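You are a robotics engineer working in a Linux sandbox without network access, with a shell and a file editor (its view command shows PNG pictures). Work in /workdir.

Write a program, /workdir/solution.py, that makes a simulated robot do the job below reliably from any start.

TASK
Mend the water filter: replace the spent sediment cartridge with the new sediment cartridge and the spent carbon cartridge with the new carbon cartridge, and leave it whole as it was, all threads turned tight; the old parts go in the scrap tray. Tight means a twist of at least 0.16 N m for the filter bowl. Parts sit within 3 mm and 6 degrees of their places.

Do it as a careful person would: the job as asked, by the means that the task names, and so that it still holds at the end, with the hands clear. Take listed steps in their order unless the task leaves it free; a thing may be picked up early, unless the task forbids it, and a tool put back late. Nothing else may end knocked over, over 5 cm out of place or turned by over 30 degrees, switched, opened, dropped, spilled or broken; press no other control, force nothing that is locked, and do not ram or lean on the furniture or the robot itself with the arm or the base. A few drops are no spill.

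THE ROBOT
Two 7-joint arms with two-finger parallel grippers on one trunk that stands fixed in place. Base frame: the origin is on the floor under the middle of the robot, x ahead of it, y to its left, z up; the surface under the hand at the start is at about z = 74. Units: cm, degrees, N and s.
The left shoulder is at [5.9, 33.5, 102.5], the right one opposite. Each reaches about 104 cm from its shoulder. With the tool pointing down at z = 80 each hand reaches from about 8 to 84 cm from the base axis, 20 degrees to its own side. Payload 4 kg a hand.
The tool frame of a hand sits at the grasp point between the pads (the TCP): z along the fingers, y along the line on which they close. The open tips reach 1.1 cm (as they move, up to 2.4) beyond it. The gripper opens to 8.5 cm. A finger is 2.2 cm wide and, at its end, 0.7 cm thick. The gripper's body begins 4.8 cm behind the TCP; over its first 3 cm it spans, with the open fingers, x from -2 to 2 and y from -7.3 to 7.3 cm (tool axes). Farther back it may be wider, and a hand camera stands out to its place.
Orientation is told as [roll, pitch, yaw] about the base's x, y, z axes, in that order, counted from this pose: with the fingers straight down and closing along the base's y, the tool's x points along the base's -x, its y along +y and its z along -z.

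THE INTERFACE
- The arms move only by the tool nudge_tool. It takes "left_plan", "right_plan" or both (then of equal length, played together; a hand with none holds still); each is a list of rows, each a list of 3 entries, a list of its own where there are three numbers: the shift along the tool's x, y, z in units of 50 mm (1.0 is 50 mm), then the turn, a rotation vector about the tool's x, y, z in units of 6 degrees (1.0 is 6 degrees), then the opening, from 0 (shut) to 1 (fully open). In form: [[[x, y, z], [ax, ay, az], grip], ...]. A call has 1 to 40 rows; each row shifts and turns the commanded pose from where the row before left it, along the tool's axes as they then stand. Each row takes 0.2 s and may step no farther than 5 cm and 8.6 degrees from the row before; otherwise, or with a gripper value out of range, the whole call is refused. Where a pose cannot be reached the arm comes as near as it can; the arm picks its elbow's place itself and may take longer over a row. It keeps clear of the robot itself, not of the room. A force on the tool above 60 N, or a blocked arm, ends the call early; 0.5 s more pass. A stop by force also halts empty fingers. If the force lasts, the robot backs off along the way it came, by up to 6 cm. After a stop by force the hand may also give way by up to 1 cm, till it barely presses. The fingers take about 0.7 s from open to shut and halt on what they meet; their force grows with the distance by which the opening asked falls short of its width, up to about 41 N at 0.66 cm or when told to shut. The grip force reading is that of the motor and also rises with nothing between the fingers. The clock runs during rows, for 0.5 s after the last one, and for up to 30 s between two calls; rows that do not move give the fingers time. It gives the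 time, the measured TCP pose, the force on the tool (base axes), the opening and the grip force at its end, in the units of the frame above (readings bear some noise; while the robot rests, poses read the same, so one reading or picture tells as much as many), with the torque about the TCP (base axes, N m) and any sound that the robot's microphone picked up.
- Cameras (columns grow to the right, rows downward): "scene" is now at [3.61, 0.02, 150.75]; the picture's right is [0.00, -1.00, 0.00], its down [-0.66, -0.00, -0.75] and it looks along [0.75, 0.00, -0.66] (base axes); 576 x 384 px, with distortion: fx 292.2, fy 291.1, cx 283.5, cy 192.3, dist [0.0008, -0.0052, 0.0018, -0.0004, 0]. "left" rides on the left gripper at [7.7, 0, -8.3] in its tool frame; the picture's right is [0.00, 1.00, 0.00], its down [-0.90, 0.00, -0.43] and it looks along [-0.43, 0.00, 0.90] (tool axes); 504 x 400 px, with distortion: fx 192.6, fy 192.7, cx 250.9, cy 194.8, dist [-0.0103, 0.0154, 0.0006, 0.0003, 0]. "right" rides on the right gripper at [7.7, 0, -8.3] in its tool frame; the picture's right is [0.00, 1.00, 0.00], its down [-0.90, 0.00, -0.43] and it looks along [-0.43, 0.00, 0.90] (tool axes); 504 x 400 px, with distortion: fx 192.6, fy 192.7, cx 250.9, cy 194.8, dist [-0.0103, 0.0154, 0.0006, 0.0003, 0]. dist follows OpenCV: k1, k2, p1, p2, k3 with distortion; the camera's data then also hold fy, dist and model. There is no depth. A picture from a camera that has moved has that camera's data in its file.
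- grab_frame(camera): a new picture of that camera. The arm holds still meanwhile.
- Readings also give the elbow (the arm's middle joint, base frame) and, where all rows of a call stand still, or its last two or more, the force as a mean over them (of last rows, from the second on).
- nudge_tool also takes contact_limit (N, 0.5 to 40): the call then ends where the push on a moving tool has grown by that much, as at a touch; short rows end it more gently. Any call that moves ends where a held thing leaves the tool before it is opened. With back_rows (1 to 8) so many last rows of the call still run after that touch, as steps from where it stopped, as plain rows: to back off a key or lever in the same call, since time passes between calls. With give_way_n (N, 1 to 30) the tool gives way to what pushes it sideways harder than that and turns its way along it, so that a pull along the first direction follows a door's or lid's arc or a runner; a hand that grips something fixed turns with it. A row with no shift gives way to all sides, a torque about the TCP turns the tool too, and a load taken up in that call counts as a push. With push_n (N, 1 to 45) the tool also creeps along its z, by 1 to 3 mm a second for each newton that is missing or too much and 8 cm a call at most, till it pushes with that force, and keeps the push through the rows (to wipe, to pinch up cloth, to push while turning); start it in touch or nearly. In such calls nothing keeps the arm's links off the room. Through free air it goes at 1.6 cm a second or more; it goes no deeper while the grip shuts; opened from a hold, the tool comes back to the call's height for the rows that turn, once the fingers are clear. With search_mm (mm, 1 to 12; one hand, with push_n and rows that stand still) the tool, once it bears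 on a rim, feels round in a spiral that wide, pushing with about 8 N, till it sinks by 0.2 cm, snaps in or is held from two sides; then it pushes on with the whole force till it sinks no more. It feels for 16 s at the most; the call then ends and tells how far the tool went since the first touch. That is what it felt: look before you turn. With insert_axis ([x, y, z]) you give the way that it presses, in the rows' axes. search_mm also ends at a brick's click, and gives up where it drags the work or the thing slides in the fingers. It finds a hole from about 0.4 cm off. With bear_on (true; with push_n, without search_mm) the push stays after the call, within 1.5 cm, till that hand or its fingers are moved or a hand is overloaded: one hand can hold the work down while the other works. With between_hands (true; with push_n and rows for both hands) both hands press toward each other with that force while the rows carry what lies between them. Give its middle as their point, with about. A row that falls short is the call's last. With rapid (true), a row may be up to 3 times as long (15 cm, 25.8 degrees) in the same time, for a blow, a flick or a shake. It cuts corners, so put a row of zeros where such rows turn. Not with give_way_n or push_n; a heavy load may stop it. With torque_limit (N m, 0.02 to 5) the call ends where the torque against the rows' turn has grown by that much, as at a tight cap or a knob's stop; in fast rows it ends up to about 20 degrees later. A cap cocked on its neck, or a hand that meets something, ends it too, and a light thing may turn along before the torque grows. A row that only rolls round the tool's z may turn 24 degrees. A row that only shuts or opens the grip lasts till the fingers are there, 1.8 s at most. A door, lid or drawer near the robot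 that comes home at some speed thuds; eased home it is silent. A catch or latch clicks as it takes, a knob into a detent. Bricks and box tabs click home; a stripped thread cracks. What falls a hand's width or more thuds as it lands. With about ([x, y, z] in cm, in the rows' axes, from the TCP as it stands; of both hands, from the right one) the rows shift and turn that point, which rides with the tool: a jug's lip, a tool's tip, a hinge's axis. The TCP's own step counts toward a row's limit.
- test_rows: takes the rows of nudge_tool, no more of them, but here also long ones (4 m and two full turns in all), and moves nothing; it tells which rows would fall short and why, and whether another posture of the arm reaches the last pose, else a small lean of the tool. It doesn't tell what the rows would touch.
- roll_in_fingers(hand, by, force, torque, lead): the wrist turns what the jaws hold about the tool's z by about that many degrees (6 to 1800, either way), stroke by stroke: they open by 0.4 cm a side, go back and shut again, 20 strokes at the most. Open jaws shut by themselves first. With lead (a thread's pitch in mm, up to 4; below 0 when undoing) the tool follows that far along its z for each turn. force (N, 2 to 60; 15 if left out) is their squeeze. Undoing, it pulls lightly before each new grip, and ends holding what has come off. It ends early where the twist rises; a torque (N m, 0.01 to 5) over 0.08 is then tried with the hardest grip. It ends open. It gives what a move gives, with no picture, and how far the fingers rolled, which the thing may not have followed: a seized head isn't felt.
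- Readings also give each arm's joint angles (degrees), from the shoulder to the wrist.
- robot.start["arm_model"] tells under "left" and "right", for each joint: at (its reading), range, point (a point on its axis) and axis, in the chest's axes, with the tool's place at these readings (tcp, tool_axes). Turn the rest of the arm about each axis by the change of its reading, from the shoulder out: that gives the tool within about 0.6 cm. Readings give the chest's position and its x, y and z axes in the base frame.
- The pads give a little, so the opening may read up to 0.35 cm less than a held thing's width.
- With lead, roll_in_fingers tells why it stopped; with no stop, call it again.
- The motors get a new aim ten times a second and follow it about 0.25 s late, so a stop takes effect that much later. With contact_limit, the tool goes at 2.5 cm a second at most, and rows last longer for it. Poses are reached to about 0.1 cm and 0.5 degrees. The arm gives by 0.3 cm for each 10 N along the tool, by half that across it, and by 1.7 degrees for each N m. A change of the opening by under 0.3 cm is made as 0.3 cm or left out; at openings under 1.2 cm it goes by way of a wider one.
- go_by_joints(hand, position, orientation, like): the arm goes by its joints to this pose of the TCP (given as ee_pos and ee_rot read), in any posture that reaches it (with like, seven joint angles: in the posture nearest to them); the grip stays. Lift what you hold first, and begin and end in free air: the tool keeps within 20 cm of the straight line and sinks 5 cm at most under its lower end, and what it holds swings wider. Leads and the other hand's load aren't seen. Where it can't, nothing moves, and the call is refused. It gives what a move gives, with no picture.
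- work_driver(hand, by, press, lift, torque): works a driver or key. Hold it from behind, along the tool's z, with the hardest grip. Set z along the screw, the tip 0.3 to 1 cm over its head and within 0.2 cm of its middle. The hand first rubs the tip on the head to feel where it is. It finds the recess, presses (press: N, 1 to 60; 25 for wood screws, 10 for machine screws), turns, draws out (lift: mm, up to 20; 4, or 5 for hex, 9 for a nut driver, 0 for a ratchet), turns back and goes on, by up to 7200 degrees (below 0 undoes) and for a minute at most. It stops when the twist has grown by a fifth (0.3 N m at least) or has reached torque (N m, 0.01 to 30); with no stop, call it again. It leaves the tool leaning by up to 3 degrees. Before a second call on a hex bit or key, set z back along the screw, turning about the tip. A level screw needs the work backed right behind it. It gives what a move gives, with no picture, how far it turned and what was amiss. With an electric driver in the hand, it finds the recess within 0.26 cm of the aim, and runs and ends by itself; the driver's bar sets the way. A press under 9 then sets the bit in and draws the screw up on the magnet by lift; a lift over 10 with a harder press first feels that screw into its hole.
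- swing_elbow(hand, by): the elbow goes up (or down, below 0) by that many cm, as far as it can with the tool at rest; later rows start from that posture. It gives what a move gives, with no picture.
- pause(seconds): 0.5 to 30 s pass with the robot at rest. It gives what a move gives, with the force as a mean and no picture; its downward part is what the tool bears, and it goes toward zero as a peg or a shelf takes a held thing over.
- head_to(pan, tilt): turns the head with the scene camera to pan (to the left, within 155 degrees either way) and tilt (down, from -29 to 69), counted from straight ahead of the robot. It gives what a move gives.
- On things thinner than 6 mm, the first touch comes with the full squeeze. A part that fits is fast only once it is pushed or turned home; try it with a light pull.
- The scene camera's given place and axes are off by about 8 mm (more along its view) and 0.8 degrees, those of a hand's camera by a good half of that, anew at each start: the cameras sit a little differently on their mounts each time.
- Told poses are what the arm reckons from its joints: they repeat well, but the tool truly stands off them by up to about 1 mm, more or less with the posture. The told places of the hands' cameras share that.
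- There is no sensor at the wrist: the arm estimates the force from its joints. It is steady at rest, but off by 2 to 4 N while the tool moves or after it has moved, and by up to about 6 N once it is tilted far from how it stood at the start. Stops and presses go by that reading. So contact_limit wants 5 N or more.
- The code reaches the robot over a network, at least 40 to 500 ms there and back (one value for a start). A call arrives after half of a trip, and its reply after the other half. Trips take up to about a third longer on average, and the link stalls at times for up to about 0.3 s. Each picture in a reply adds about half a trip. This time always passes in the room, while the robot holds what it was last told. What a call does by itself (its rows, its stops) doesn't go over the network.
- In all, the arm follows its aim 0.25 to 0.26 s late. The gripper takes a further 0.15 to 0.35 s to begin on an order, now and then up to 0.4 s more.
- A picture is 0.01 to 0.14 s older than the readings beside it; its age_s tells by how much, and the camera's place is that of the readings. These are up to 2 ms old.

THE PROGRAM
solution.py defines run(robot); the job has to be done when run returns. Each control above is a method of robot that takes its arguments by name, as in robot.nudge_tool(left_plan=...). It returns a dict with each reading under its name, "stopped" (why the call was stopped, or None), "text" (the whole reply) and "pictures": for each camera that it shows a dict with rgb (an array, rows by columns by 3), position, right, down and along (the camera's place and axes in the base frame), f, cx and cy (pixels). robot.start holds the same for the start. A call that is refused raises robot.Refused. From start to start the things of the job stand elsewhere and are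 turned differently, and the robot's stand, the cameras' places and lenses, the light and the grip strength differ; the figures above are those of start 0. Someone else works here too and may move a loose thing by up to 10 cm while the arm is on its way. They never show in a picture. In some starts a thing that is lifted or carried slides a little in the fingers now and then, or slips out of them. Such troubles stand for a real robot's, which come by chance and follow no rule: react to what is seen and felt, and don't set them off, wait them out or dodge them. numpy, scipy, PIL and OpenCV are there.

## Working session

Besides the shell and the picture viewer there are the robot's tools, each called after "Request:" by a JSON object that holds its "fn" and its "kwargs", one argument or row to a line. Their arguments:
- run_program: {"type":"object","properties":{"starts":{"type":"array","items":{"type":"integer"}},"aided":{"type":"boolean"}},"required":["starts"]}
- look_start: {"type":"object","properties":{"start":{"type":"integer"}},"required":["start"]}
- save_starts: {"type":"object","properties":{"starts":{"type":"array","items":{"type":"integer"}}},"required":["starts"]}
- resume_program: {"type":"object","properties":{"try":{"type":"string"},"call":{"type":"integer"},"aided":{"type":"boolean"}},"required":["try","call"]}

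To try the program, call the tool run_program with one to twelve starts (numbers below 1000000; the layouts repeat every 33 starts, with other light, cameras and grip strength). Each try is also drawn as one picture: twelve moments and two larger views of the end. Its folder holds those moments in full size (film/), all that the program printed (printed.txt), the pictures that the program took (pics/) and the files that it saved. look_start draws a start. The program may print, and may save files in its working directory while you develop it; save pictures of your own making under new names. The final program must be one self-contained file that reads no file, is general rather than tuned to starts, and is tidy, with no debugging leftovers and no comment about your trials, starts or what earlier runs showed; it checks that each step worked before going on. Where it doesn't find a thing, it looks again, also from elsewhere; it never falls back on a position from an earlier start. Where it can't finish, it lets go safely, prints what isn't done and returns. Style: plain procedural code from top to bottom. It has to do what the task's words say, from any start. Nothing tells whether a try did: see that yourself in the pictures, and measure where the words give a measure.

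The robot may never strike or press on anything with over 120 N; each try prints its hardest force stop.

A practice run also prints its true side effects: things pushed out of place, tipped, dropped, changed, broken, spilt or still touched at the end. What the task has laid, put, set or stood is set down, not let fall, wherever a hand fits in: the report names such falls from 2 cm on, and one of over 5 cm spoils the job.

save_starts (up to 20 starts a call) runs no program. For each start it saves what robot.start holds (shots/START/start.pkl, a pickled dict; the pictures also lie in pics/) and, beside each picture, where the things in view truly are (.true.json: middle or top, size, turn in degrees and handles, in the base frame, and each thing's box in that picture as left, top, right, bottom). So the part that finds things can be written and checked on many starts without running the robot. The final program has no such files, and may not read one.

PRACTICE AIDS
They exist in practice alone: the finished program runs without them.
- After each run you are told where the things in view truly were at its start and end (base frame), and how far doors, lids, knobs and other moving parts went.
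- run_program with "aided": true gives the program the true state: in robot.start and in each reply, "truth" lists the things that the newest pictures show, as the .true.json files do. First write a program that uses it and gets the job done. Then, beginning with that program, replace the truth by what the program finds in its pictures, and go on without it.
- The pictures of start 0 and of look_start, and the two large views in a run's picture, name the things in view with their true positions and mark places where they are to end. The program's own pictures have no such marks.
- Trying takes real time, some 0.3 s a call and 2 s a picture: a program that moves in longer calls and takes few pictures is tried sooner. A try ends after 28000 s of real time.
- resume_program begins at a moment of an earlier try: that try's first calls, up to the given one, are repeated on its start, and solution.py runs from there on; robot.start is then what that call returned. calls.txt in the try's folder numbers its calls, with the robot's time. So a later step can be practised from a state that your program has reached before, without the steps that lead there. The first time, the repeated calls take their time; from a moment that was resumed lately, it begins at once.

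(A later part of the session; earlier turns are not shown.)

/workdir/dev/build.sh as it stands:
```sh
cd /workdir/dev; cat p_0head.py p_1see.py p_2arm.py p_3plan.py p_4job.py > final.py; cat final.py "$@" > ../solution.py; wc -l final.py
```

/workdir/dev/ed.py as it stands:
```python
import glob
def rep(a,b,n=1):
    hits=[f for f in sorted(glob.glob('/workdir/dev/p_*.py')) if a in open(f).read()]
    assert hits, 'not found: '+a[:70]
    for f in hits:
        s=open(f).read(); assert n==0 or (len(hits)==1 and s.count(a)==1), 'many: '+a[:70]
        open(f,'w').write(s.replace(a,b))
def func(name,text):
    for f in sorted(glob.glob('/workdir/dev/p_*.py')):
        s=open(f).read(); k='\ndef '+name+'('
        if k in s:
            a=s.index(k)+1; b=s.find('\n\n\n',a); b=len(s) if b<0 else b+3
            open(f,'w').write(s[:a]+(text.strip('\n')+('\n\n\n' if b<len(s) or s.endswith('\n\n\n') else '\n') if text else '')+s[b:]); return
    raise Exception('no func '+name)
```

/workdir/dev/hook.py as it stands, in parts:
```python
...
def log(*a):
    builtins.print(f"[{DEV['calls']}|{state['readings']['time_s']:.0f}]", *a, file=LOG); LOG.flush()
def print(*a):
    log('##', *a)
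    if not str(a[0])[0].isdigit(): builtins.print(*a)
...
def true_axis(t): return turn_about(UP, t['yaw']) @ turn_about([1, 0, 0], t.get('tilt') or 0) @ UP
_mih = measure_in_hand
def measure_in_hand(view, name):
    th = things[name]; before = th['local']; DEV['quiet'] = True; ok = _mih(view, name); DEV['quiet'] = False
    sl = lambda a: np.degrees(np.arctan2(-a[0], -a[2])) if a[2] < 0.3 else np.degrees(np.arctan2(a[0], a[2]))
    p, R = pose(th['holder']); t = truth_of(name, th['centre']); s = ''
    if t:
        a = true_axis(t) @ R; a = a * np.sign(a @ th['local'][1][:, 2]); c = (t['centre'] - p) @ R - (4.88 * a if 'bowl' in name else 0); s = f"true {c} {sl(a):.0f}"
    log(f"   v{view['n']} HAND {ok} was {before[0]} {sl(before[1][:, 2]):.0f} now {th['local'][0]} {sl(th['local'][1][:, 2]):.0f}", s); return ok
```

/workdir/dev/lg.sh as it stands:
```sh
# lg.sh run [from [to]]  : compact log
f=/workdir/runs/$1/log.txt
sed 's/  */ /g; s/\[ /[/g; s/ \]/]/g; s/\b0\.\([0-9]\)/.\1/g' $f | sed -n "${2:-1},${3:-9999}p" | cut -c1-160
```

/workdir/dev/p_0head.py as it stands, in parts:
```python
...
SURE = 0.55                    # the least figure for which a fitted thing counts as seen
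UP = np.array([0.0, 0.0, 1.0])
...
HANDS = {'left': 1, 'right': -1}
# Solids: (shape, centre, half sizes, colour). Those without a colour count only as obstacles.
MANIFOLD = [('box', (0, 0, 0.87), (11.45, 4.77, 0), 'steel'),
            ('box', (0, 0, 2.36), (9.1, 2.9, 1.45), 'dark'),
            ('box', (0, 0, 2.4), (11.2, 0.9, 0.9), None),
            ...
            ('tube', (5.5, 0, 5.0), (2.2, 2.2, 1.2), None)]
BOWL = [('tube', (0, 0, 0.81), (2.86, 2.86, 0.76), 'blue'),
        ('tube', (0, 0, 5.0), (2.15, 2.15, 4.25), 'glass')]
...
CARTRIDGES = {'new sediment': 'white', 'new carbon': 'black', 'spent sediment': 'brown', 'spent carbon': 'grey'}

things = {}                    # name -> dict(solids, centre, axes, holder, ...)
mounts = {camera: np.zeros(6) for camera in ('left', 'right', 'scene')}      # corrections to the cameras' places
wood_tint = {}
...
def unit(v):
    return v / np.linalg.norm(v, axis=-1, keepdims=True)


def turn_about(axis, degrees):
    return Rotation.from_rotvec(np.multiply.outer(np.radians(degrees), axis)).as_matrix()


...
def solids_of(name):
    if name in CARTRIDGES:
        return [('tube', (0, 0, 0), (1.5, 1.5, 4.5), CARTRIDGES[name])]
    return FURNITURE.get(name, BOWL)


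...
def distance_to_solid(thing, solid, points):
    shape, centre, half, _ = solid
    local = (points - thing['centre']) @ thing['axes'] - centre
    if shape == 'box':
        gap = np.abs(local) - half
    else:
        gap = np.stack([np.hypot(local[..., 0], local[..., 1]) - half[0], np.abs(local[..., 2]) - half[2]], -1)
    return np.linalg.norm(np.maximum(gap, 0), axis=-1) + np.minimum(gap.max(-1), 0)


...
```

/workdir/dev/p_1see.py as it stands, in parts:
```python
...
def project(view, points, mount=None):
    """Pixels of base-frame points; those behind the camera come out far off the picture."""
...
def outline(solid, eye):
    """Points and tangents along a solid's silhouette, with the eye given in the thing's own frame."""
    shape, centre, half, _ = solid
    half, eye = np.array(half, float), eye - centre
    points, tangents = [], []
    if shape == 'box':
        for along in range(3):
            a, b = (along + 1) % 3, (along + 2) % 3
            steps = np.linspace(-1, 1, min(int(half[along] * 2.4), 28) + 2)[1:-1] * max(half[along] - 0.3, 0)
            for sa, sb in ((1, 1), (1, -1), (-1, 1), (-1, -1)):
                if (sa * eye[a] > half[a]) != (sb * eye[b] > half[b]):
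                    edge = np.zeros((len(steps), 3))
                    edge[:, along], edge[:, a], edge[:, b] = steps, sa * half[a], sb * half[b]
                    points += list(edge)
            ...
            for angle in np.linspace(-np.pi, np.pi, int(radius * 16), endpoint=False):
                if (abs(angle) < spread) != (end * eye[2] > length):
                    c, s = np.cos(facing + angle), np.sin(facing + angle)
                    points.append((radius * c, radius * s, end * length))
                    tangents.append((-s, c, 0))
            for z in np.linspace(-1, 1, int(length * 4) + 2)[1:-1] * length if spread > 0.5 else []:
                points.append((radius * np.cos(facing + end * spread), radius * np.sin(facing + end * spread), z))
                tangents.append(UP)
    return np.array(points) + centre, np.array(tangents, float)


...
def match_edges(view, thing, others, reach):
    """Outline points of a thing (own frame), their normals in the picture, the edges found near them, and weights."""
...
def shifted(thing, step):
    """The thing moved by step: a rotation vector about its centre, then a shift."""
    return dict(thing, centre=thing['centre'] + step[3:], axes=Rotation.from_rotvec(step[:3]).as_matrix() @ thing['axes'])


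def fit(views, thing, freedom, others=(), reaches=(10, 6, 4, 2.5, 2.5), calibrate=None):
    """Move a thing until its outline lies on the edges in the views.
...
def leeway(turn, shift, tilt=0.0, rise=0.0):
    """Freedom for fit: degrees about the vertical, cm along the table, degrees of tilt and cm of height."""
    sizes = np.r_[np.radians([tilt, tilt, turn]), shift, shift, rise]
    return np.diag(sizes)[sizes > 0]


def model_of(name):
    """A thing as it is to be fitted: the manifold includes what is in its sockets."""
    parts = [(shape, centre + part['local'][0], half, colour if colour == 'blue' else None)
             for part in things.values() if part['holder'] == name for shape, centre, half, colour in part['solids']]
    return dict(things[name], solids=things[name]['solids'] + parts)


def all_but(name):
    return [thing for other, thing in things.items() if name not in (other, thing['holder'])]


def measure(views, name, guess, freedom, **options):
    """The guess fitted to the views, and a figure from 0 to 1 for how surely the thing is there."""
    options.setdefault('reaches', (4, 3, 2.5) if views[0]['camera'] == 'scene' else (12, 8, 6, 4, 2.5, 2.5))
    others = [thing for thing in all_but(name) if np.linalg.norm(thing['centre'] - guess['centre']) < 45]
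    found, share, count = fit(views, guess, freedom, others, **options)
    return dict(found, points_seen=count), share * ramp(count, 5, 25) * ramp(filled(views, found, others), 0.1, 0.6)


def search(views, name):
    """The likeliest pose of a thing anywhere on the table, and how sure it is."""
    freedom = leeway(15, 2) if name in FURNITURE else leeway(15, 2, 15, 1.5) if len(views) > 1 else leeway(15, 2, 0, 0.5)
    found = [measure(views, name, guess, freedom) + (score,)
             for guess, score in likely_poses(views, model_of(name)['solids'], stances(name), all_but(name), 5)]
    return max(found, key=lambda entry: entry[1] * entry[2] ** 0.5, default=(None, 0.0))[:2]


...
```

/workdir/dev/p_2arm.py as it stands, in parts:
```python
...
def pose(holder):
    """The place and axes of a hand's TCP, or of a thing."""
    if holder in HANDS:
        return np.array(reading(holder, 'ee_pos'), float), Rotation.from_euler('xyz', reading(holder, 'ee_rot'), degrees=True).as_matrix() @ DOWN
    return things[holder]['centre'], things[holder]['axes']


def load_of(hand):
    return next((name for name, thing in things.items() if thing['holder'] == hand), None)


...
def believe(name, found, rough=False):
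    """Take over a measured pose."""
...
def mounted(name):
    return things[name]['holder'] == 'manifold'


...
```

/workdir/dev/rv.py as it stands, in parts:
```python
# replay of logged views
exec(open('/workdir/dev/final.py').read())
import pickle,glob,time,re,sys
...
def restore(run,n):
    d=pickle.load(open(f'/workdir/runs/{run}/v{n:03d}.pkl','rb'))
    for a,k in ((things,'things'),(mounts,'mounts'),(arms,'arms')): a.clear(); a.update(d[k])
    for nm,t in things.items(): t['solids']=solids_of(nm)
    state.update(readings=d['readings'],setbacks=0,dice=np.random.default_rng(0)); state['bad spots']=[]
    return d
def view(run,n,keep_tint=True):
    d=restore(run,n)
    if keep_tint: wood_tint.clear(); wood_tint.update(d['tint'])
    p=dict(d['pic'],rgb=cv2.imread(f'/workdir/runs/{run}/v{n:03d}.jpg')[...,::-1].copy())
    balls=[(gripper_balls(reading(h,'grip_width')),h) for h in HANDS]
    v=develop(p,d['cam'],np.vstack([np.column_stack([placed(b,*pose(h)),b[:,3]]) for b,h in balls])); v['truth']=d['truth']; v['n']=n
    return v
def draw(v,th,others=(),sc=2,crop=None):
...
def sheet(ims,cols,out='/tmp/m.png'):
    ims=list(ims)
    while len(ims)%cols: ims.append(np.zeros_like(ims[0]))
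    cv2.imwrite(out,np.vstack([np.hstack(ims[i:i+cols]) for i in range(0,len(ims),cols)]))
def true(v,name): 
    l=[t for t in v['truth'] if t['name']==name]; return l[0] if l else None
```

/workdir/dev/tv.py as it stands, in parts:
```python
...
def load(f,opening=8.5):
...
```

View /tmp/m.png

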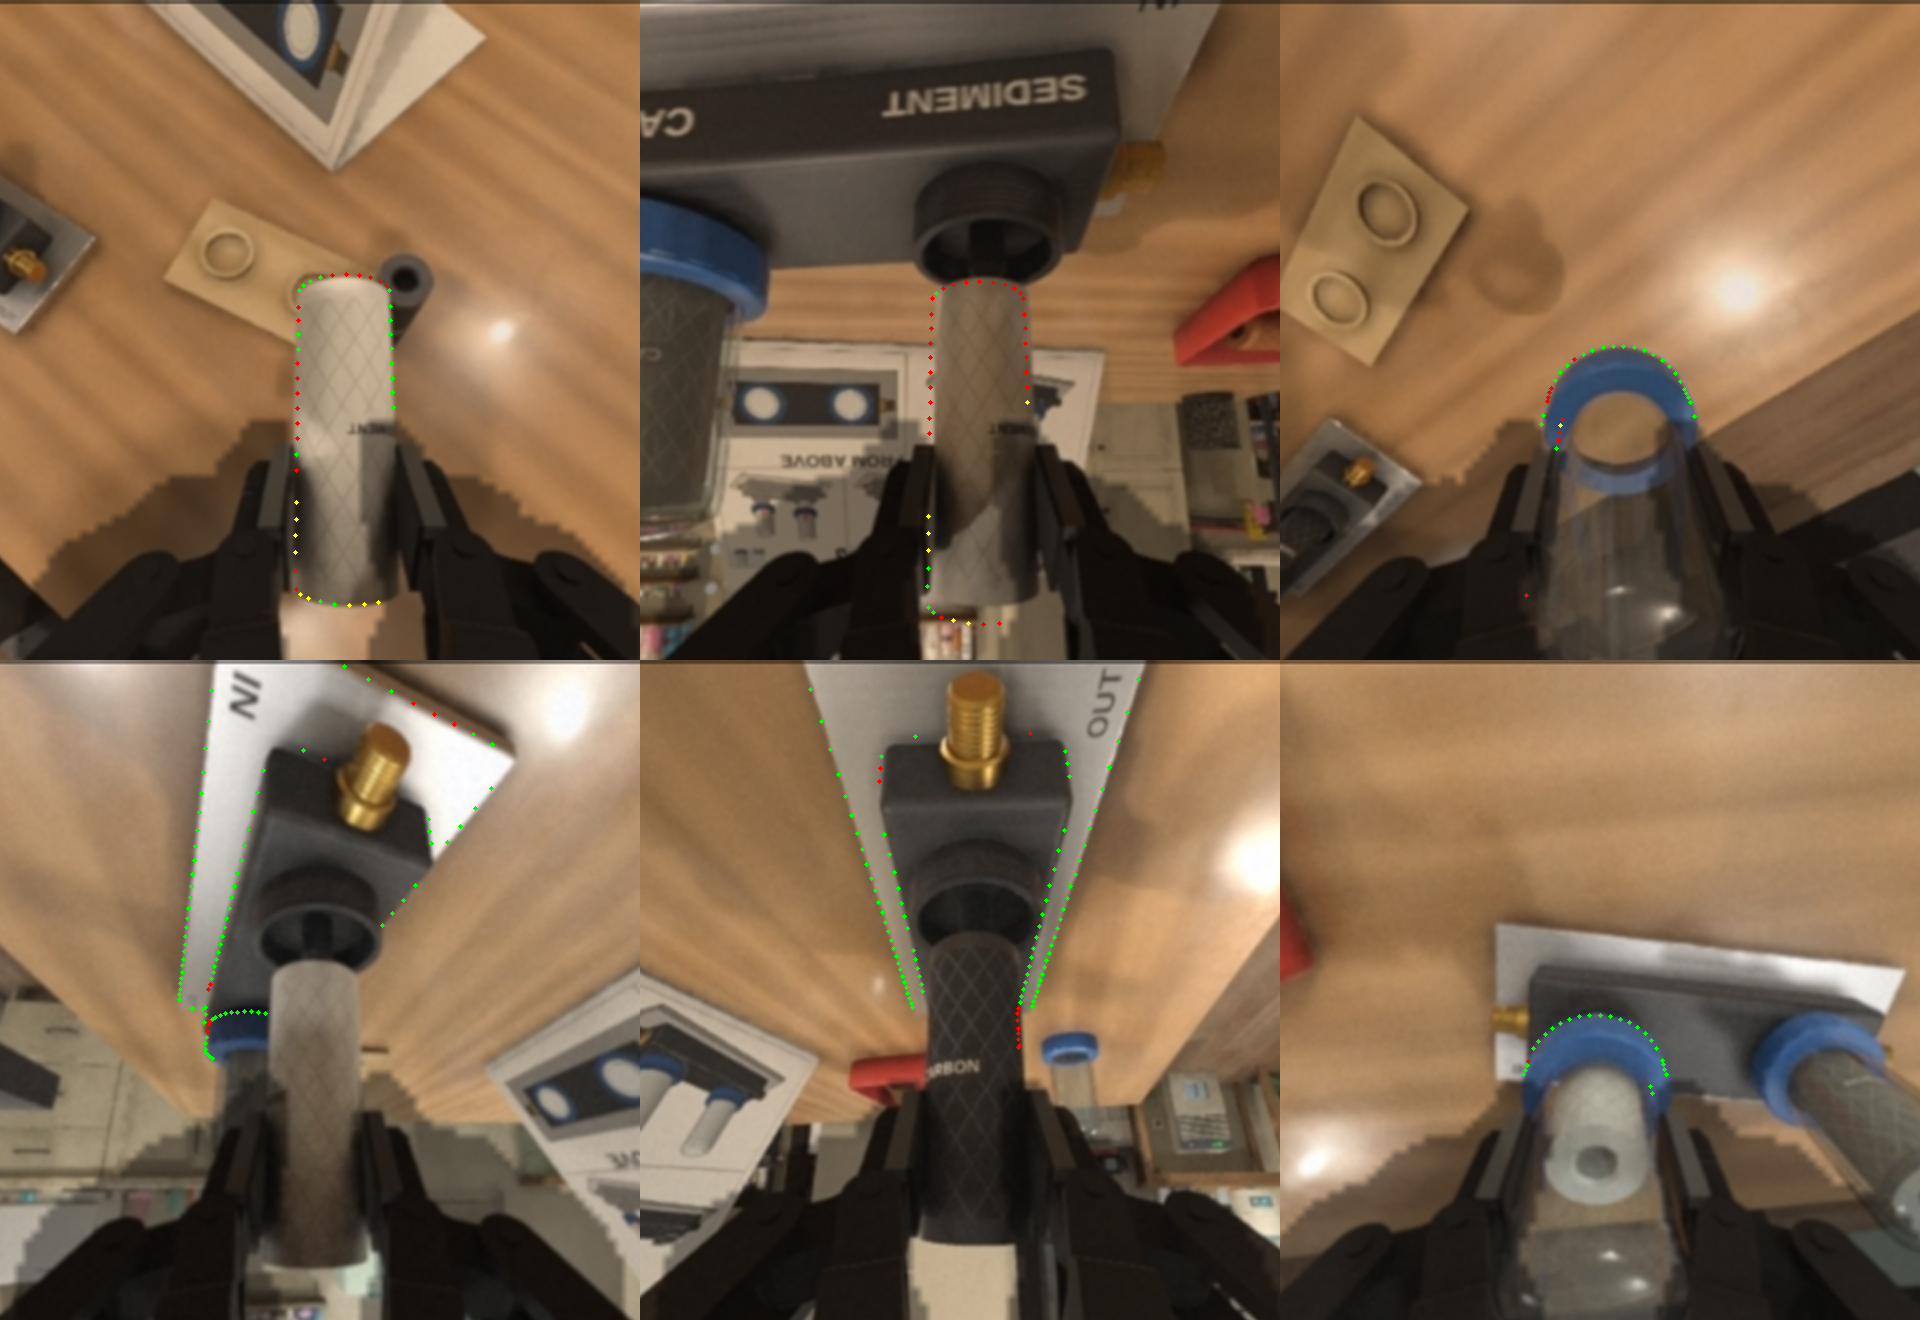

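```bash
cd /workdir/dev; cat > /tmp/e.py <<'E'
import sys; sys.path.insert(0,'/workdir/dev')
from ed import *
rep('''    half, eye = np.array(half, float), eye - centre
    points, tangents = [], []
''','''    rounding = ROUNDING.get(colour, 0)
    half, eye = np.array(half, float) - rounding, eye - centre
    points, tangents = [], []
''')
rep('''    shape, centre, half, _ = solid
    rounding =''','''    shape, centre, half, colour = solid
    rounding =''')
rep('''    return np.array(points) + centre, np.array(tangents, float)''','''    points, tangents = np.array(points), np.array(tangents, float)
    outward = unit(np.cross(tangents, eye - points))
    return centre + points + rounding * outward * np.sign((outward * points).sum(1))[:, None], tangents''')
rep('''
things = {}   ''','''ROUNDING = {'dark': 0.3, 'blue': 0.1, **dict.fromkeys(CARTRIDGES.values(), 0.1)}      # radii of the solids' edges

things = {}   ''')
E
python /tmp/e.py; sh build.sh hook.py; cat > ba.py <<'E'
exec(open('rv.py').read())
from scipy.optimize import least_squares
runs=sys.argv[1:]
# params: plate x,y,z ; body x,y,zlo,zhi,round ; collar r,zlo,zhi,round ; socket
P0=np.array([11.45,4.77,.87, 9.15,2.95,.9,3.85,.3, 2.86,.05,1.57,.1, 5.5])
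def solids(P,bowls):
    s=[('box',(0,0,P[2]),(P[0],P[1],0),'steel'),('box',(0,0,(P[5]+P[6])/2),(P[3],P[4],(P[6]-P[5])/2),'dark')]
    s+=[('tube',(b*P[12],0,4.6+(P[9]+P[10])/2),(P[8],P[8],(P[10]-P[9])/2),'blue') for b in bowls]
    return s
def setr(P): ROUNDING.update(dark=P[7],blue=P[11])
data=[]
for r,run in enumerate(runs):
    L=open(f'../runs/{run}/log.txt').read()
    ns=sorted({int(n) for n in re.findall(r'v(\d+) [lr] manifold',L)}|{2,3,4,5,6,7})
    ns=[n for n in ns if n<80]
    d=restore(run,9); base=dict(things['manifold']); M={h:mounts[h].copy() for h in HANDS}
    for n in ns:
        v=view(run,n); 
        for h in HANDS: mounts[h]=M[h]
        believe('manifold',base)
        bowls=[s for k,s in (('sediment',-1),('carbon',1)) if mounted(k+' bowl') and things[k+' bowl']['tight']]
        th=model_of('manifold'); others=all_but('manifold')
        block=[(s[0],s[1],s[2],None) for s in th['solids'][2:] if not(s[3]=='blue' and abs(s[1][2]-5.41)<.02)]
        f,share,c=fit([v],th,leeway(5,1),others)
        if c<40 or share<.6: continue
        th=dict(f,solids=solids(P0,bowls)+block); rows=[]
        setr(P0)
        # per solid matches, remember index of outline points
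        m=match_edges(v,th,others,3)
        eye=(v['eye']-th['centre'])@th['axes']
        allp=np.vstack([outline(s,eye)[0] for s in solids(P0,bowls)])
        idx=np.array([np.abs(allp-p).sum(1).argmin() for p in m[0]])
        # derivative of the points wrt params (numerically; keep count constant)
        D=np.zeros((len(P0),len(idx),3))
        for j in range(len(P0)):
            for eps in (1e-4,-1e-4):
                P=P0.copy(); P[j]+=eps; setr(P); q=np.vstack([outline(s,eye)[0] for s in solids(P,bowls)])
                if q.shape==allp.shape and np.abs(q-allp).max()<1e-2: D[j]=(q-allp)[idx]/eps; break
        setr(P0)
        low=-v['axes'][2][2]<.75
        data.append(dict(r=r,n=n,v={k:v[k] for k in ('camera','eye','axes','dist','focal','middle')},m=m,D=D,base=base,M=M,low=low,truth=true(v,'filter manifold')))
pickle.dump((data,P0),open('/tmp/ba.pkl','wb')); print(len(data),sum(d['low'] for d in data))
E
time python ba.py 015_start4 015_start7 015_start16 015_start28; cat > ba2.py <<'E'
exec(open('rv.py').read())
data,P0=pickle.load(open('/tmp/ba.pkl','rb')); R=max(d['r'] for d in data)+1; NP=len(P0); N=len(data)
# unknowns: dP, per run (yaw,x,y, mountL6, mountR6), per view (3 shift: arm error)
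def res(d,dP,run,sh):
    th=shifted(d['base'],np.r_[0,0,run[0],run[1]+sh[0],run[2]+sh[1],sh[2]]); c=d['v']['camera']; mt=run[3:9] if c=='left' else run[9:15]
    loc=d['m'][0]+np.tensordot(dP,d['D'],1)
    return ((project(d['v'],loc@th['axes'].T+th['centre'],mt)-d['m'][2])*d['m'][1]).sum(1)
def solve(free):
    x=np.zeros(NP+15*R+3*N)
    for d in data: x[NP+15*d['r']+3:NP+15*d['r']+15]=np.r_[d['M']['left'],d['M']['right']]
    sig=np.r_[np.full(NP,.3 if free else 1e-4),np.tile(np.r_[.1,1,1,np.tile(np.repeat([.006,.4],3),2)],R),np.full(3*N,.05)]
    for it in range(5):
        H=np.diag(1/sig**2); g=x/sig**2; E=[]
        for i,d in enumerate(data):
            ix=np.r_[np.arange(NP),NP+15*d['r']+np.arange(15),NP+15*R+3*i+np.arange(3)]; y=x[ix]
            f=lambda y:res(d,y[:NP],y[NP:NP+15],y[NP+15:]); e=f(y); J=np.array([(f(y+1e-5*k)-e)/1e-5 for k in np.eye(len(y))]).T
            w=d['m'][3]/(1+(e/(2 if it<2 else .8))**2)**2; H[np.ix_(ix,ix)]+=J.T@(J*w[:,None]); g[ix]+=J.T@(w*e); E.append(e)
        x=x-np.linalg.solve(H,g)
    E=np.concatenate(E); print('mad',np.median(np.abs(E)).round(3),'P',P0+x[:NP])
    sh=x[NP+15*R:].reshape(-1,3); low=np.array([d['low'] for d in data]); print(' view shifts rms top',np.sqrt((sh[~low]**2).mean(0)),'low',np.sqrt((sh[low]**2).mean(0)))
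    for r in range(R):
        d=next(d for d in data if d['r']==r); y=x[NP+15*r:NP+15*r+15]
        print(' err',d['base']['centre'][:2]+y[1:3]-d['truth']['centre'][:2],'dmount L',(y[3:9]-d['M']['left'])*[57,57,57,1,1,1],'R',(y[9:]-d['M']['right'])*[57,57,57,1,1,1])
solve(0); solve(1)
E
python ba2.py
```

```text
1414 final.py
125 45
mad 0.238 P [11.45  4.77  0.87  9.15  2.95  0.9   3.85  0.3   2.86  0.05  1.57  0.1   5.5 ]
 view shifts rms top [0.04 0.03 0.01] low [0.04 0.03 0.03]
 err [0.02 0.07] dmount L [ 0.07 -0.15  0.24  0.07  0.05  0.06] R [-0.18 -0.29 -0.2   0.15 -0.03 -0.04]
 err [ 0.01 -0.05] dmount L [ 0.22  0.09 -0.34 -0.04  0.13  0.02] R [-0.09  0.05 -0.22 -0.02 -0.04 -0.03]
 err [ 0.03 -0.05] dmount L [-0.04 -0.09 -0.16  0.07 -0.01  0.06] R [-0.11 -0.04 -0.02  0.   -0.01 -0.04]
 err [0.   0.05] dmount L [ 0.05  0.11  0.22 -0.04  0.03  0.06] R [-0.24 -0.   -0.13  0.03 -0.07  0.  ]
mad 0.185 P [11.46  4.77  0.99  9.17  2.97  1.05  4.05  0.38  2.87 -0.03  1.82  0.23  5.5 ]
 view shifts rms top [0.04 0.03 0.01] low [0.05 0.02 0.03]
 err [0.   0.07] dmount L [ 0.2  -0.19  0.26  0.1   0.06  0.17] R [-0.25 -0.26 -0.18  0.13 -0.15  0.03]
 err [-0.01 -0.05] dmount L [ 0.27  0.09 -0.33 -0.03  0.09  0.15] R [-0.15  0.03 -0.22 -0.01 -0.13  0.09]
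 err [ 0.01 -0.06] dmount L [ 0.08 -0.07 -0.11  0.05 -0.01  0.14] R [-0.04  0.    0.08 -0.03 -0.08  0.07]
 err [-0.02  0.04] dmount L [ 0.16 -0.05  0.27  0.03  0.02  0.17] R [-0.26 -0.04 -0.07  0.04 -0.15  0.08]
real	0m13.650s
user	0m13.727s
sys	0m0.112s
```

```bash
cd /workdir/dev; cat > /tmp/e.py <<'E'
import sys; sys.path.insert(0,'/workdir/dev')
from ed import *
rep("('box', (0, 0, 0.87), (11.45, 4.77, 0), 'steel')","('box', (0, 0, 1.0), (11.47, 4.78, 0), 'steel')")
rep("('box', (0, 0, 2.36), (9.1, 2.9, 1.45), 'dark')","('box', (0, 0, 2.54), (9.18, 2.98, 1.5), 'dark')")
rep("('tube', (0, 0, 0.81), (2.86, 2.86, 0.76), 'blue')","('tube', (0, 0, 0.9), (2.87, 2.87, 0.9), 'blue')")
rep("'dark': 0.3, 'blue': 0.1,","'dark': 0.4, 'blue': 0.22,")
E
python /tmp/e.py; sh build.sh hook.py; sed -i 's/^P0=.*/P0=np.array([11.47,4.78,1.0, 9.18,2.98,1.04,4.04,.4, 2.87,.0,1.8,.22, 5.5])/; s/-5.41)<.02/-5.5)<.02/' ba.py
sed -i 's/^    d=restore(run,9); base=dict(things\[.manifold.\]); M=.*/    M={}\n    for h,nn in (("left",(2,3,4)),("right",(5,6,7))):\n        vs=[view(run,n) for n in nn]; g,_=search(vs,"manifold"); mounts[h]=np.zeros(6); f,s=measure(vs,"manifold",g,leeway(10,2),calibrate=h,reaches=(12,8,6,4,3,2.5,2.5)); M[h]=mounts[h].copy(); print(round(s,2),end=" ")\n    d=restore(run,9); base=dict(things["manifold"])/' ba.py; python ba.py 015_start4 015_start7 015_start16 015_start28; python ba2.py
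```

```text
1414 final.py
0.93 0.9 0.95 0.93 0.93 0.94 0.92 0.93 128 48
mad 0.192 P [11.47  4.78  1.    9.18  2.98  1.04  4.04  0.4   2.87 -0.    1.8   0.22  5.5 ]
 view shifts rms top [0.04 0.03 0.01] low [0.04 0.02 0.02]
 err [-0.    0.07] dmount L [ 0.13 -0.2   0.25  0.11  0.07  0.05] R [-0.36 -0.3  -0.17  0.15 -0.14 -0.14]
 err [-0.01 -0.06] dmount L [ 0.23  0.04 -0.36 -0.    0.12  0.02] R [-0.14  0.01 -0.24 -0.01 -0.09 -0.02]
 err [ 0.   -0.06] dmount L [ 0.04 -0.09 -0.13  0.06  0.02  0.03] R [-0.13 -0.02  0.04 -0.03 -0.06 -0.07]
 err [-0.03  0.04] dmount L [0.12 0.02 0.31 0.   0.05 0.03] R [-0.29 -0.04 -0.06  0.04 -0.13 -0.05]
mad 0.183 P [11.46  4.77  0.99  9.17  2.97  1.07  4.04  0.38  2.87 -0.04  1.84  0.24  5.5 ]
 view shifts rms top [0.04 0.03 0.01] low [0.05 0.02 0.03]
 err [-0.    0.07] dmount L [ 0.18 -0.23  0.28  0.12  0.1   0.03] R [-0.2  -0.2  -0.11  0.1  -0.07 -0.15]
 err [-0.01 -0.05] dmount L [ 0.26  0.04 -0.36 -0.    0.15 -0.02] R [-0.12  0.01 -0.24 -0.01 -0.06 -0.06]
 err [ 0.01 -0.06] dmount L [ 0.11 -0.09 -0.13  0.06  0.06 -0.  ] R [ 0.   -0.    0.07 -0.04 -0.   -0.07]
 err [-0.02  0.04] dmount L [0.18 0.   0.31 0.   0.08 0.01] R [-0.23 -0.04 -0.07  0.04 -0.09 -0.07]
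```

```bash
cd /workdir/dev; cat > ih.py <<'E'
exec(open('rv.py').read())
def true_axis(t): return turn_about(UP, t['yaw']) @ turn_about([1, 0, 0], t.get('tilt') or 0) @ UP
def cases(runs,recal=True):
    for run in runs:
        L=open(f'../runs/{run}/log.txt').read(); M={}
        for h,nn in (("left",(2,3,4)),("right",(5,6,7))):
            vs=[view(run,n) for n in nn]; g,_=search(vs,"manifold"); mounts[h]=np.zeros(6); measure(vs,"manifold",g,leeway(10,2),calibrate=h,reaches=(12,8,6,4,3,2.5,2.5)); M[h]=mounts[h].copy()
        ns=[int(n) for n in re.findall(r'v(\d+) HAND',L)]; seen={}
        for n in ns:
            v=view(run,n); mounts.update(M); name=load_of(v['camera']); th=things[name]
            seen[name]=seen.get(name,0)+1
            if seen[name]>5: continue
            l=[t for t in v['truth'] if t['name']==('filter bowl' if 'bowl' in name else name+' cartridge')]
            if not l: continue
            t=min(l,key=lambda t:np.linalg.norm(t['centre']-th['centre'])); a=true_axis(t); a=a*np.sign(a@th['axes'][:,2])
            y=pose(th['holder'])[1][:,1]; x=unit(np.cross(y,a))
            believe(name,dict(centre=t['centre']-(4.88*a if 'bowl' in name else 0),axes=np.column_stack([x,np.cross(a,x),a])))
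            yield run,v,name
if __name__=='__main__':
  out={}
  for run,v,name in cases(sys.argv[1:]):
    if 'bowl' in name: continue
    th=things[name]; v['maps'][CARTRIDGES[name]]=np.full_like(v['free'],.7)
    x,y,z=pose(th['holder'])[1].T
    fr=np.array([np.r_[0,0,0,.1*y],np.r_[.01*x,0,0,0],np.r_[0,0,0,.1*th['axes'][:,2]]])
    f,s,c=fit([v],th,fr,[],reaches=(5,4,3))
    loc,nrm,ed,w=match_edges(v,f,[],3); P=loc@f['axes'].T+f['centre']; e=((ed-project(v,P))*nrm).sum(1)*((P-v['eye'])@v['axes'][2])/v['focal'][0]
    side=np.abs(loc[:,2])<4.3; r=[np.median(e[m&(w>.15)]) if (m&(w>.15)).sum()>2 else np.nan for m in (side&(loc[:,2]<0),side&(loc[:,2]>0),~side&(loc[:,2]<0),~side&(loc[:,2]>0))]
    out.setdefault(name,[]).append(r+[s,c])
  for k,a in out.items(): print(k,len(a),'median',np.nanmedian(a,0),'sd',np.nanstd(a,0))
E
python ih.py 015_start4 015_start7 015_start16 015_start28 2>&1 | grep -v Warn
```

```text
Traceback (most recent call last):
  File "/workdir/dev/ih.py", line 21, in <module>
    for run,v,name in cases(sys.argv[1:]):
                      ~~~~~^^^^^^^^^^^^^^
  File "/workdir/dev/ih.py", line 17, in cases
    believe(name,dict(centre=t['centre']-(4.88*a if 'bowl' in name else 0),axes=np.column_stack([x,np.cross(a,x),a])))
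                             ~~~~~~~~~~~^^~~~~~~~~~~~~~~~~~~~~~~~~~~~~~~~~
TypeError: unsupported operand type(s) for -: 'list' and 'int'
```

```bash
cd /workdir/dev; sed -i "s/centre=t\['centre'\]-(4.88/centre=np.array(t['centre'])-(4.88/" ih.py; python ih.py 015_start4 015_start7 015_start16 015_start28 2>&1 | grep -v Warn; for s in 4 7 16 28; do sh lg.sh 015_start$s | grep HAND | sed 's/.*true//' | tr '\n' ';' | cut -c1-900; echo; done
```

```text
  for k,a in out.items(): print(k,len(a),'median',np.nanmedian(a,0),'sd',np.nanstd(a,0))
  var = nanvar(a, axis=axis, dtype=dtype, out=out, ddof=ddof,
spent sediment 9 median [ 0.05  0.05  0.04  0.03  0.6  36.  ] sd [0.03 0.02 0.05 0.05 0.23 4.32]
new sediment 18 median [ 0.03 -0.01  0.13  0.05  0.47 34.  ] sd [0.04 0.03 0.06 0.04 0.1  3.83]
spent carbon 9 median [ 0.06   nan  0.01  0.03  0.63 35.  ] sd [0.03  nan 0.06 0.04 0.14 1.26]
new carbon 16 median [ 0.06 -0.02  0.04  0.03  0.67 35.5 ] sd [0.03 0.   0.06 0.05 0.14 2.46]
 [-.06 .06 6.04] -0; [-.24 -0. 6.07] -1; [1.15 -.05 2.43] 45; [1.08 -.07 2.48] 45; [1.14 0. 2.43] 56; [1.21 .06 2.51] 54; [1.15 .04 2.48] 54; [1.11 -.03 2.45] 54; [1.1 -.06 2.5] 53; [1.21 -.02 2.51] 53; [1.17 -.04 2.4] 53; [1.2 .04 2.37] 52; [1.17 -.01 2.42] 51; [1.19 -.04 2.4] 52; [1.18 -.02 2.45] 53; [1.19 -.07 2.39] -52; [1.2 .08 2.43] 56; [.59 -.07 2.85] 45; [.72 -.06 2.73] 40; [.76 .03 2.81] 40; [-.02 -.04 5.88] -0; [-.04 -.01 5.91] -1; [-.04 -.14 5.92] -1; [.01 0. 6.25] -0; [.02 .05 6.2] -0; [1.16 0. 2.41] 54; [1.15 -.02 2.37] 57; [-.05 .05 2.26] -0; [-.07 .06 2.22] -2; [-.06 -.01 2.16] -5; [-.03 .05 6.07] -0; [.14 -.26 6.1] 1; [.01 -.3 6.12] 1;

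 [.1 .01 6.21] 0; [.07 .02 6.19] 0; [1.23 .04 2.45] 45; [1.12 .03 2.44] 45; [.9 .04 2.46] 45; [1.05 -.01 2.5] 44; [1.08 0. 2.48] 44; [.11 .1 6.02] 1; [-.13 .07 6.02] -1; [-.06 .1 6.02] -1; [-.06 .01 6.21] -1; [.01 -.01 6.18] 0; [1.21 -.03 2.48] 45; [1.01 .04 2.45] 46; [1.03 .02 2.67] 45; [1.05 .07 2.66] 45; [1.07 .01 2.64] 45; [1.11 .04 2.61] 45; [1.1 -.1 2.58] 46; [.41 .01 5.92] -1; [.51 -.07 5.93] 1; [.33 -.02 5.94] -1;

 [.05 -.02 6.23] -0; [.01 .02 6.18] -0; [2.16 -.01 3.42] 45; [2.13 .03 3.45] 47; [2.25 .03 3.52] 43; [.6 -.01 2.09] 34; [.65 .02 2.15] 35; [.64 .04 2.14] 34; [.71 .02 2.07] 34; [.7 0. 2.09] 33; [-.03 .03 5.95] -1; [-.1 -.1 5.91] -1; [-.07 -.03 5.93] -1; [-2.31 .15 5.51] -22; [-2.36 -.03 5.62] -23; [1.01 .02 2.66] 44; [.93 .06 2.6] 37; [.75 -.05 2.8] 35; [.72 0. 2.77] 35; [.71 .03 2.77] 35; [2.68 -.01 5.23] 20; [2.62 .03 5.25] 19; [2.6 -.05 5.27] 19;

 [0. -0. 6.18] -0; [-.09 .01 6.17] -1; [1.25 .03 2.48] 45; [1.15 .05 2.44] 43; [.98 -.08 3.66] 56; [1.02 -.03 3.63] 55; [1.03 0. 3.72] 55; [1.13 -.01 3.49] 60; [1.18 -.06 3.32] 64; [.33 -0. 6.02] 3; [-.17 -.11 6.1] -3; [-.15 -.09 6.08] -3; [-.1 -.04 6.18] -0; [-.05 -.02 6.12] 0; [1.07 0. 2.72] 45; [.98 .03 2.68] 43; [.97 -.06 2.65] 42; [1.32 .01 3.03] 55; [1.21 .06 3.01] 57; [1.28 .05 3.04] 59; [1.27 .02 2.98] 60; [1.25 .05 2.99] 62; [-0. -.01 5.95] 1; [-.15 .02 6.07] -1; [-.08 -.04 6.04] -1;
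```

```bash
cd /workdir/dev; cat > /tmp/e.py <<'E'
import sys; sys.path.insert(0,'/workdir/dev')
from ed import *
rep("(1.5, 1.5, 4.5), CARTRIDGES[name]","(1.55, 1.55, 4.53), CARTRIDGES[name]")
func('measure_in_hand','''
def measure_in_hand(view, name):
    """See how a part sits in the fingers now, for it may have slid or swung between them."""
    thing = things[name]
    place, axes = pose(thing['holder'])
    x, y, z = axes.T
    along = thing['axes'][:, 2]
    if name in CARTRIDGES:
        view = dict(view, maps={CARTRIDGES[name]: 0.4 + 0.6 * view['maps'][CARTRIDGES[name]]})
    pads = thing['centre'] + along * ((place + z - thing['centre']) @ along)
    swing = np.r_[y, np.cross(y, thing['centre'] - pads)]
    slide, across, aside = (np.r_[0, 0, 0, way] for way in (along, np.cross(y, along), y))
    freedom = np.array([0.1 * swing, 0.5 * slide, 0.06 * across, 0.05 * aside, np.r_[0.01 * np.cross(y, along), 0, 0, 0]])
    best, best_share, _ = fit([view], thing, freedom, reaches=(8, 6, 4, 3, 3))
    if best_share < 0.7:
        for step in [a * swing + b * slide for a in (0, -0.2, 0.2, -0.4, 0.4) for b in (0, 1, -1, 2, -2)]:
            found, share, count = fit([view], shifted(thing, step), freedom * [[1], [1], [4], [1], [1]], reaches=(10, 6, 4, 3, 3))
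            if share > best_share + 0.12 and count > 20:
                best, best_share = found, share
    if best_share >= SURE:
        believe(name, best)
    return best_share
''')
E
python /tmp/e.py; sh build.sh hook.py; cat > ih2.py <<'E'
exec(open('ih.py').read().split("if __name__")[0])
rng=np.random.default_rng(0); out={}; ims=[]
for run,v,name in cases(sys.argv[1:]):
    th=things[name]; T=dict(th); p,R=pose(th['holder']); y=R[:,1]; a=T['axes'][:,2]; ac=np.cross(y,a)
    foot=lambda t:t['centre']-(4.5 if name in CARTRIDGES else 0)*t['axes'][:,2]
    for mode,(sw,sl,cr) in (('still',(.01,.15,.1)),('slid',(.15,.7,.15))):
        pads=T['centre']+a*((p+R[:,2]-T['centre'])@a); swing=np.r_[y,np.cross(y,T['centre']-pads)]
        believe(name,shifted(T,rng.normal()*sw*swing+np.r_[0,0,0,rng.normal()*sl*a+rng.normal()*cr*ac]))
        t0=time.time(); s=measure_in_hand(v,name); e=foot(th)-foot(T); ang=np.degrees(th['axes'][:,2]@ac)
        out.setdefault((name.split()[-1] if 'bowl' in name else name,mode),[]).append([e@ac,e@y,e@a,ang,s,time.time()-t0])
        if abs(e@ac)>.3 or s<.55: print(run,v['n'],name,mode,np.array(out[(name.split()[-1] if 'bowl' in name else name,mode)][-1])); ims.append(draw(dict(v,maps={k:.4+.6*m for k,m in v['maps'].items()}) if name in CARTRIDGES else v,th,sc=1.5)[100:560,220:540])
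for k,a in sorted(out.items()): print(k,len(a),'mean',np.mean(a,0),'sd',np.std(a,0))
if ims: sheet(ims[:12],6)
E
python ih2.py 015_start4 015_start7 015_start16 015_start28 2>&1 | tail -50
```

```text
1418 final.py
015_start4 24 spent sediment still [-0.04  0.02  0.16  0.23  0.38  0.18]
015_start4 24 spent sediment slid [-1.21 -0.06 -0.37 11.45  0.29  0.18]
015_start4 29 new sediment still [-0.78  0.04  0.12  6.56  0.64  0.18]
015_start4 29 new sediment slid [-0.83  0.05  0.09  7.83  0.57  0.19]
015_start4 30 new sediment still [-0.65  0.04  0.09  6.33  0.88  0.01]
015_start4 30 new sediment slid [-1.16  0.04  0.21 11.7   0.88  0.19]
015_start4 31 new sediment still [-0.47  0.09  0.04  3.26  0.78  0.18]
015_start4 31 new sediment slid [-0.44  0.08  0.04  3.34  0.72  0.18]
015_start4 32 new sediment still [-2.24 -0.01  0.54 20.2   0.57  0.18]
015_start4 32 new sediment slid [  1.23  -0.     0.07 -10.33   0.53   0.18]
015_start4 67 spent carbon slid [-0.43  0.04  0.25  6.92  0.88  0.18]
015_start4 74 new carbon still [-1.48  0.02  0.33 14.14  0.56  0.18]
015_start4 74 new carbon slid [-1.51  0.01  0.29 15.27  0.65  0.18]
015_start4 82 carbon bowl still [ 0.02  0.    0.04 -0.81  0.5   0.35]
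015_start4 82 carbon bowl slid [ 0.83 -0.04 -0.73 -8.78  0.54  0.34]
015_start16 52 spent carbon still [-0.68 -0.07  0.06  7.33  1.    0.01]
015_start16 52 spent carbon slid [-0.65 -0.07  0.12  3.57  1.    0.01]
015_start28 23 spent sediment slid [-0.35 -0.01  0.44  2.22  0.76  0.01]
015_start28 24 spent sediment still [ 0.48 -0.01  0.09 -3.42  0.72  0.01]
015_start28 24 spent sediment slid [-0.3  -0.02  0.57  5.47  0.84  0.17]
015_start28 28 new sediment still [ 0.17  0.01 -0.02 -0.6   0.36  0.18]
015_start28 28 new sediment slid [ 0.75 -0.37  1.41 -7.45  0.34  0.18]
015_start28 29 new sediment slid [-0.67 -0.03  0.04  7.87  0.88  0.18]
015_start28 30 new sediment still [-0.49 -0.03  0.03  4.55  0.79  0.01]
015_start28 30 new sediment slid [-0.92 -0.02  0.1   9.36  0.82  0.01]
015_start28 31 new sediment slid [  2.21  -0.01   0.81 -20.61   0.71   0.18]
015_start28 32 new sediment still [  3.14   0.08  -0.4  -26.04   0.83   0.19]
015_start28 32 new sediment slid [  3.22   0.08  -0.38 -27.19   0.86   0.19]
015_start28 37 sediment bowl still [-0.5   0.04  0.04  6.88  0.86  0.01]
015_start28 37 sediment bowl slid [-0.42  0.05 -0.16  4.49  0.72  0.01]
015_start28 38 sediment bowl still [-0.46  0.04  0.09  2.29  0.71  0.01]
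015_start28 38 sediment bowl slid [-0.48  0.03 -0.15  7.07  0.71  0.01]
015_start28 53 spent carbon slid [-0.57  0.    0.52  3.93  0.75  0.18]
015_start28 54 spent carbon slid [ 0.88  0.05  0.13 -8.33  0.71  0.01]
('bowl', 'slid') 40 mean [ 0.04  0.04 -0.04 -0.59  0.83  0.19] sd [0.2  0.04 0.28 3.05 0.1  0.16]
('bowl', 'still') 40 mean [-0.01  0.04  0.05  0.23  0.82  0.05] sd [0.14 0.04 0.15 2.07 0.09 0.11]
('new carbon', 'slid') 16 mean [-0.11 -0.    0.03  0.57  0.88  0.09] sd [0.38 0.05 0.11 4.43 0.08 0.09]
('new carbon', 'still') 16 mean [-0.14 -0.    0.07  0.84  0.88  0.02] sd [0.36 0.05 0.11 3.65 0.1  0.04]
('new sediment', 'slid') 18 mean [ 0.14 -0.01  0.17 -1.58  0.79  0.12] sd [1.07 0.1  0.37 9.83 0.17 0.09]
('new sediment', 'still') 18 mean [-0.14  0.01  0.06  1.44  0.82  0.07] sd [0.95 0.05 0.17 8.22 0.17 0.08]
('spent carbon', 'slid') 9 mean [-0.15  0.02  0.15  1.46  0.89  0.11] sd [0.43 0.05 0.16 4.13 0.1  0.09]
('spent carbon', 'still') 9 mean [-0.13  0.02  0.07  1.54  0.96  0.03] sd [0.22 0.05 0.09 2.48 0.03 0.05]
('spent sediment', 'slid') 9 mean [-0.2   0.01  0.16  1.78  0.83  0.07] sd [0.39 0.05 0.29 4.08 0.21 0.08]
('spent sediment', 'still') 9 mean [ 0.05  0.02  0.08 -1.27  0.87  0.03] sd [0.2  0.04 0.08 1.46 0.2  0.05]
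```

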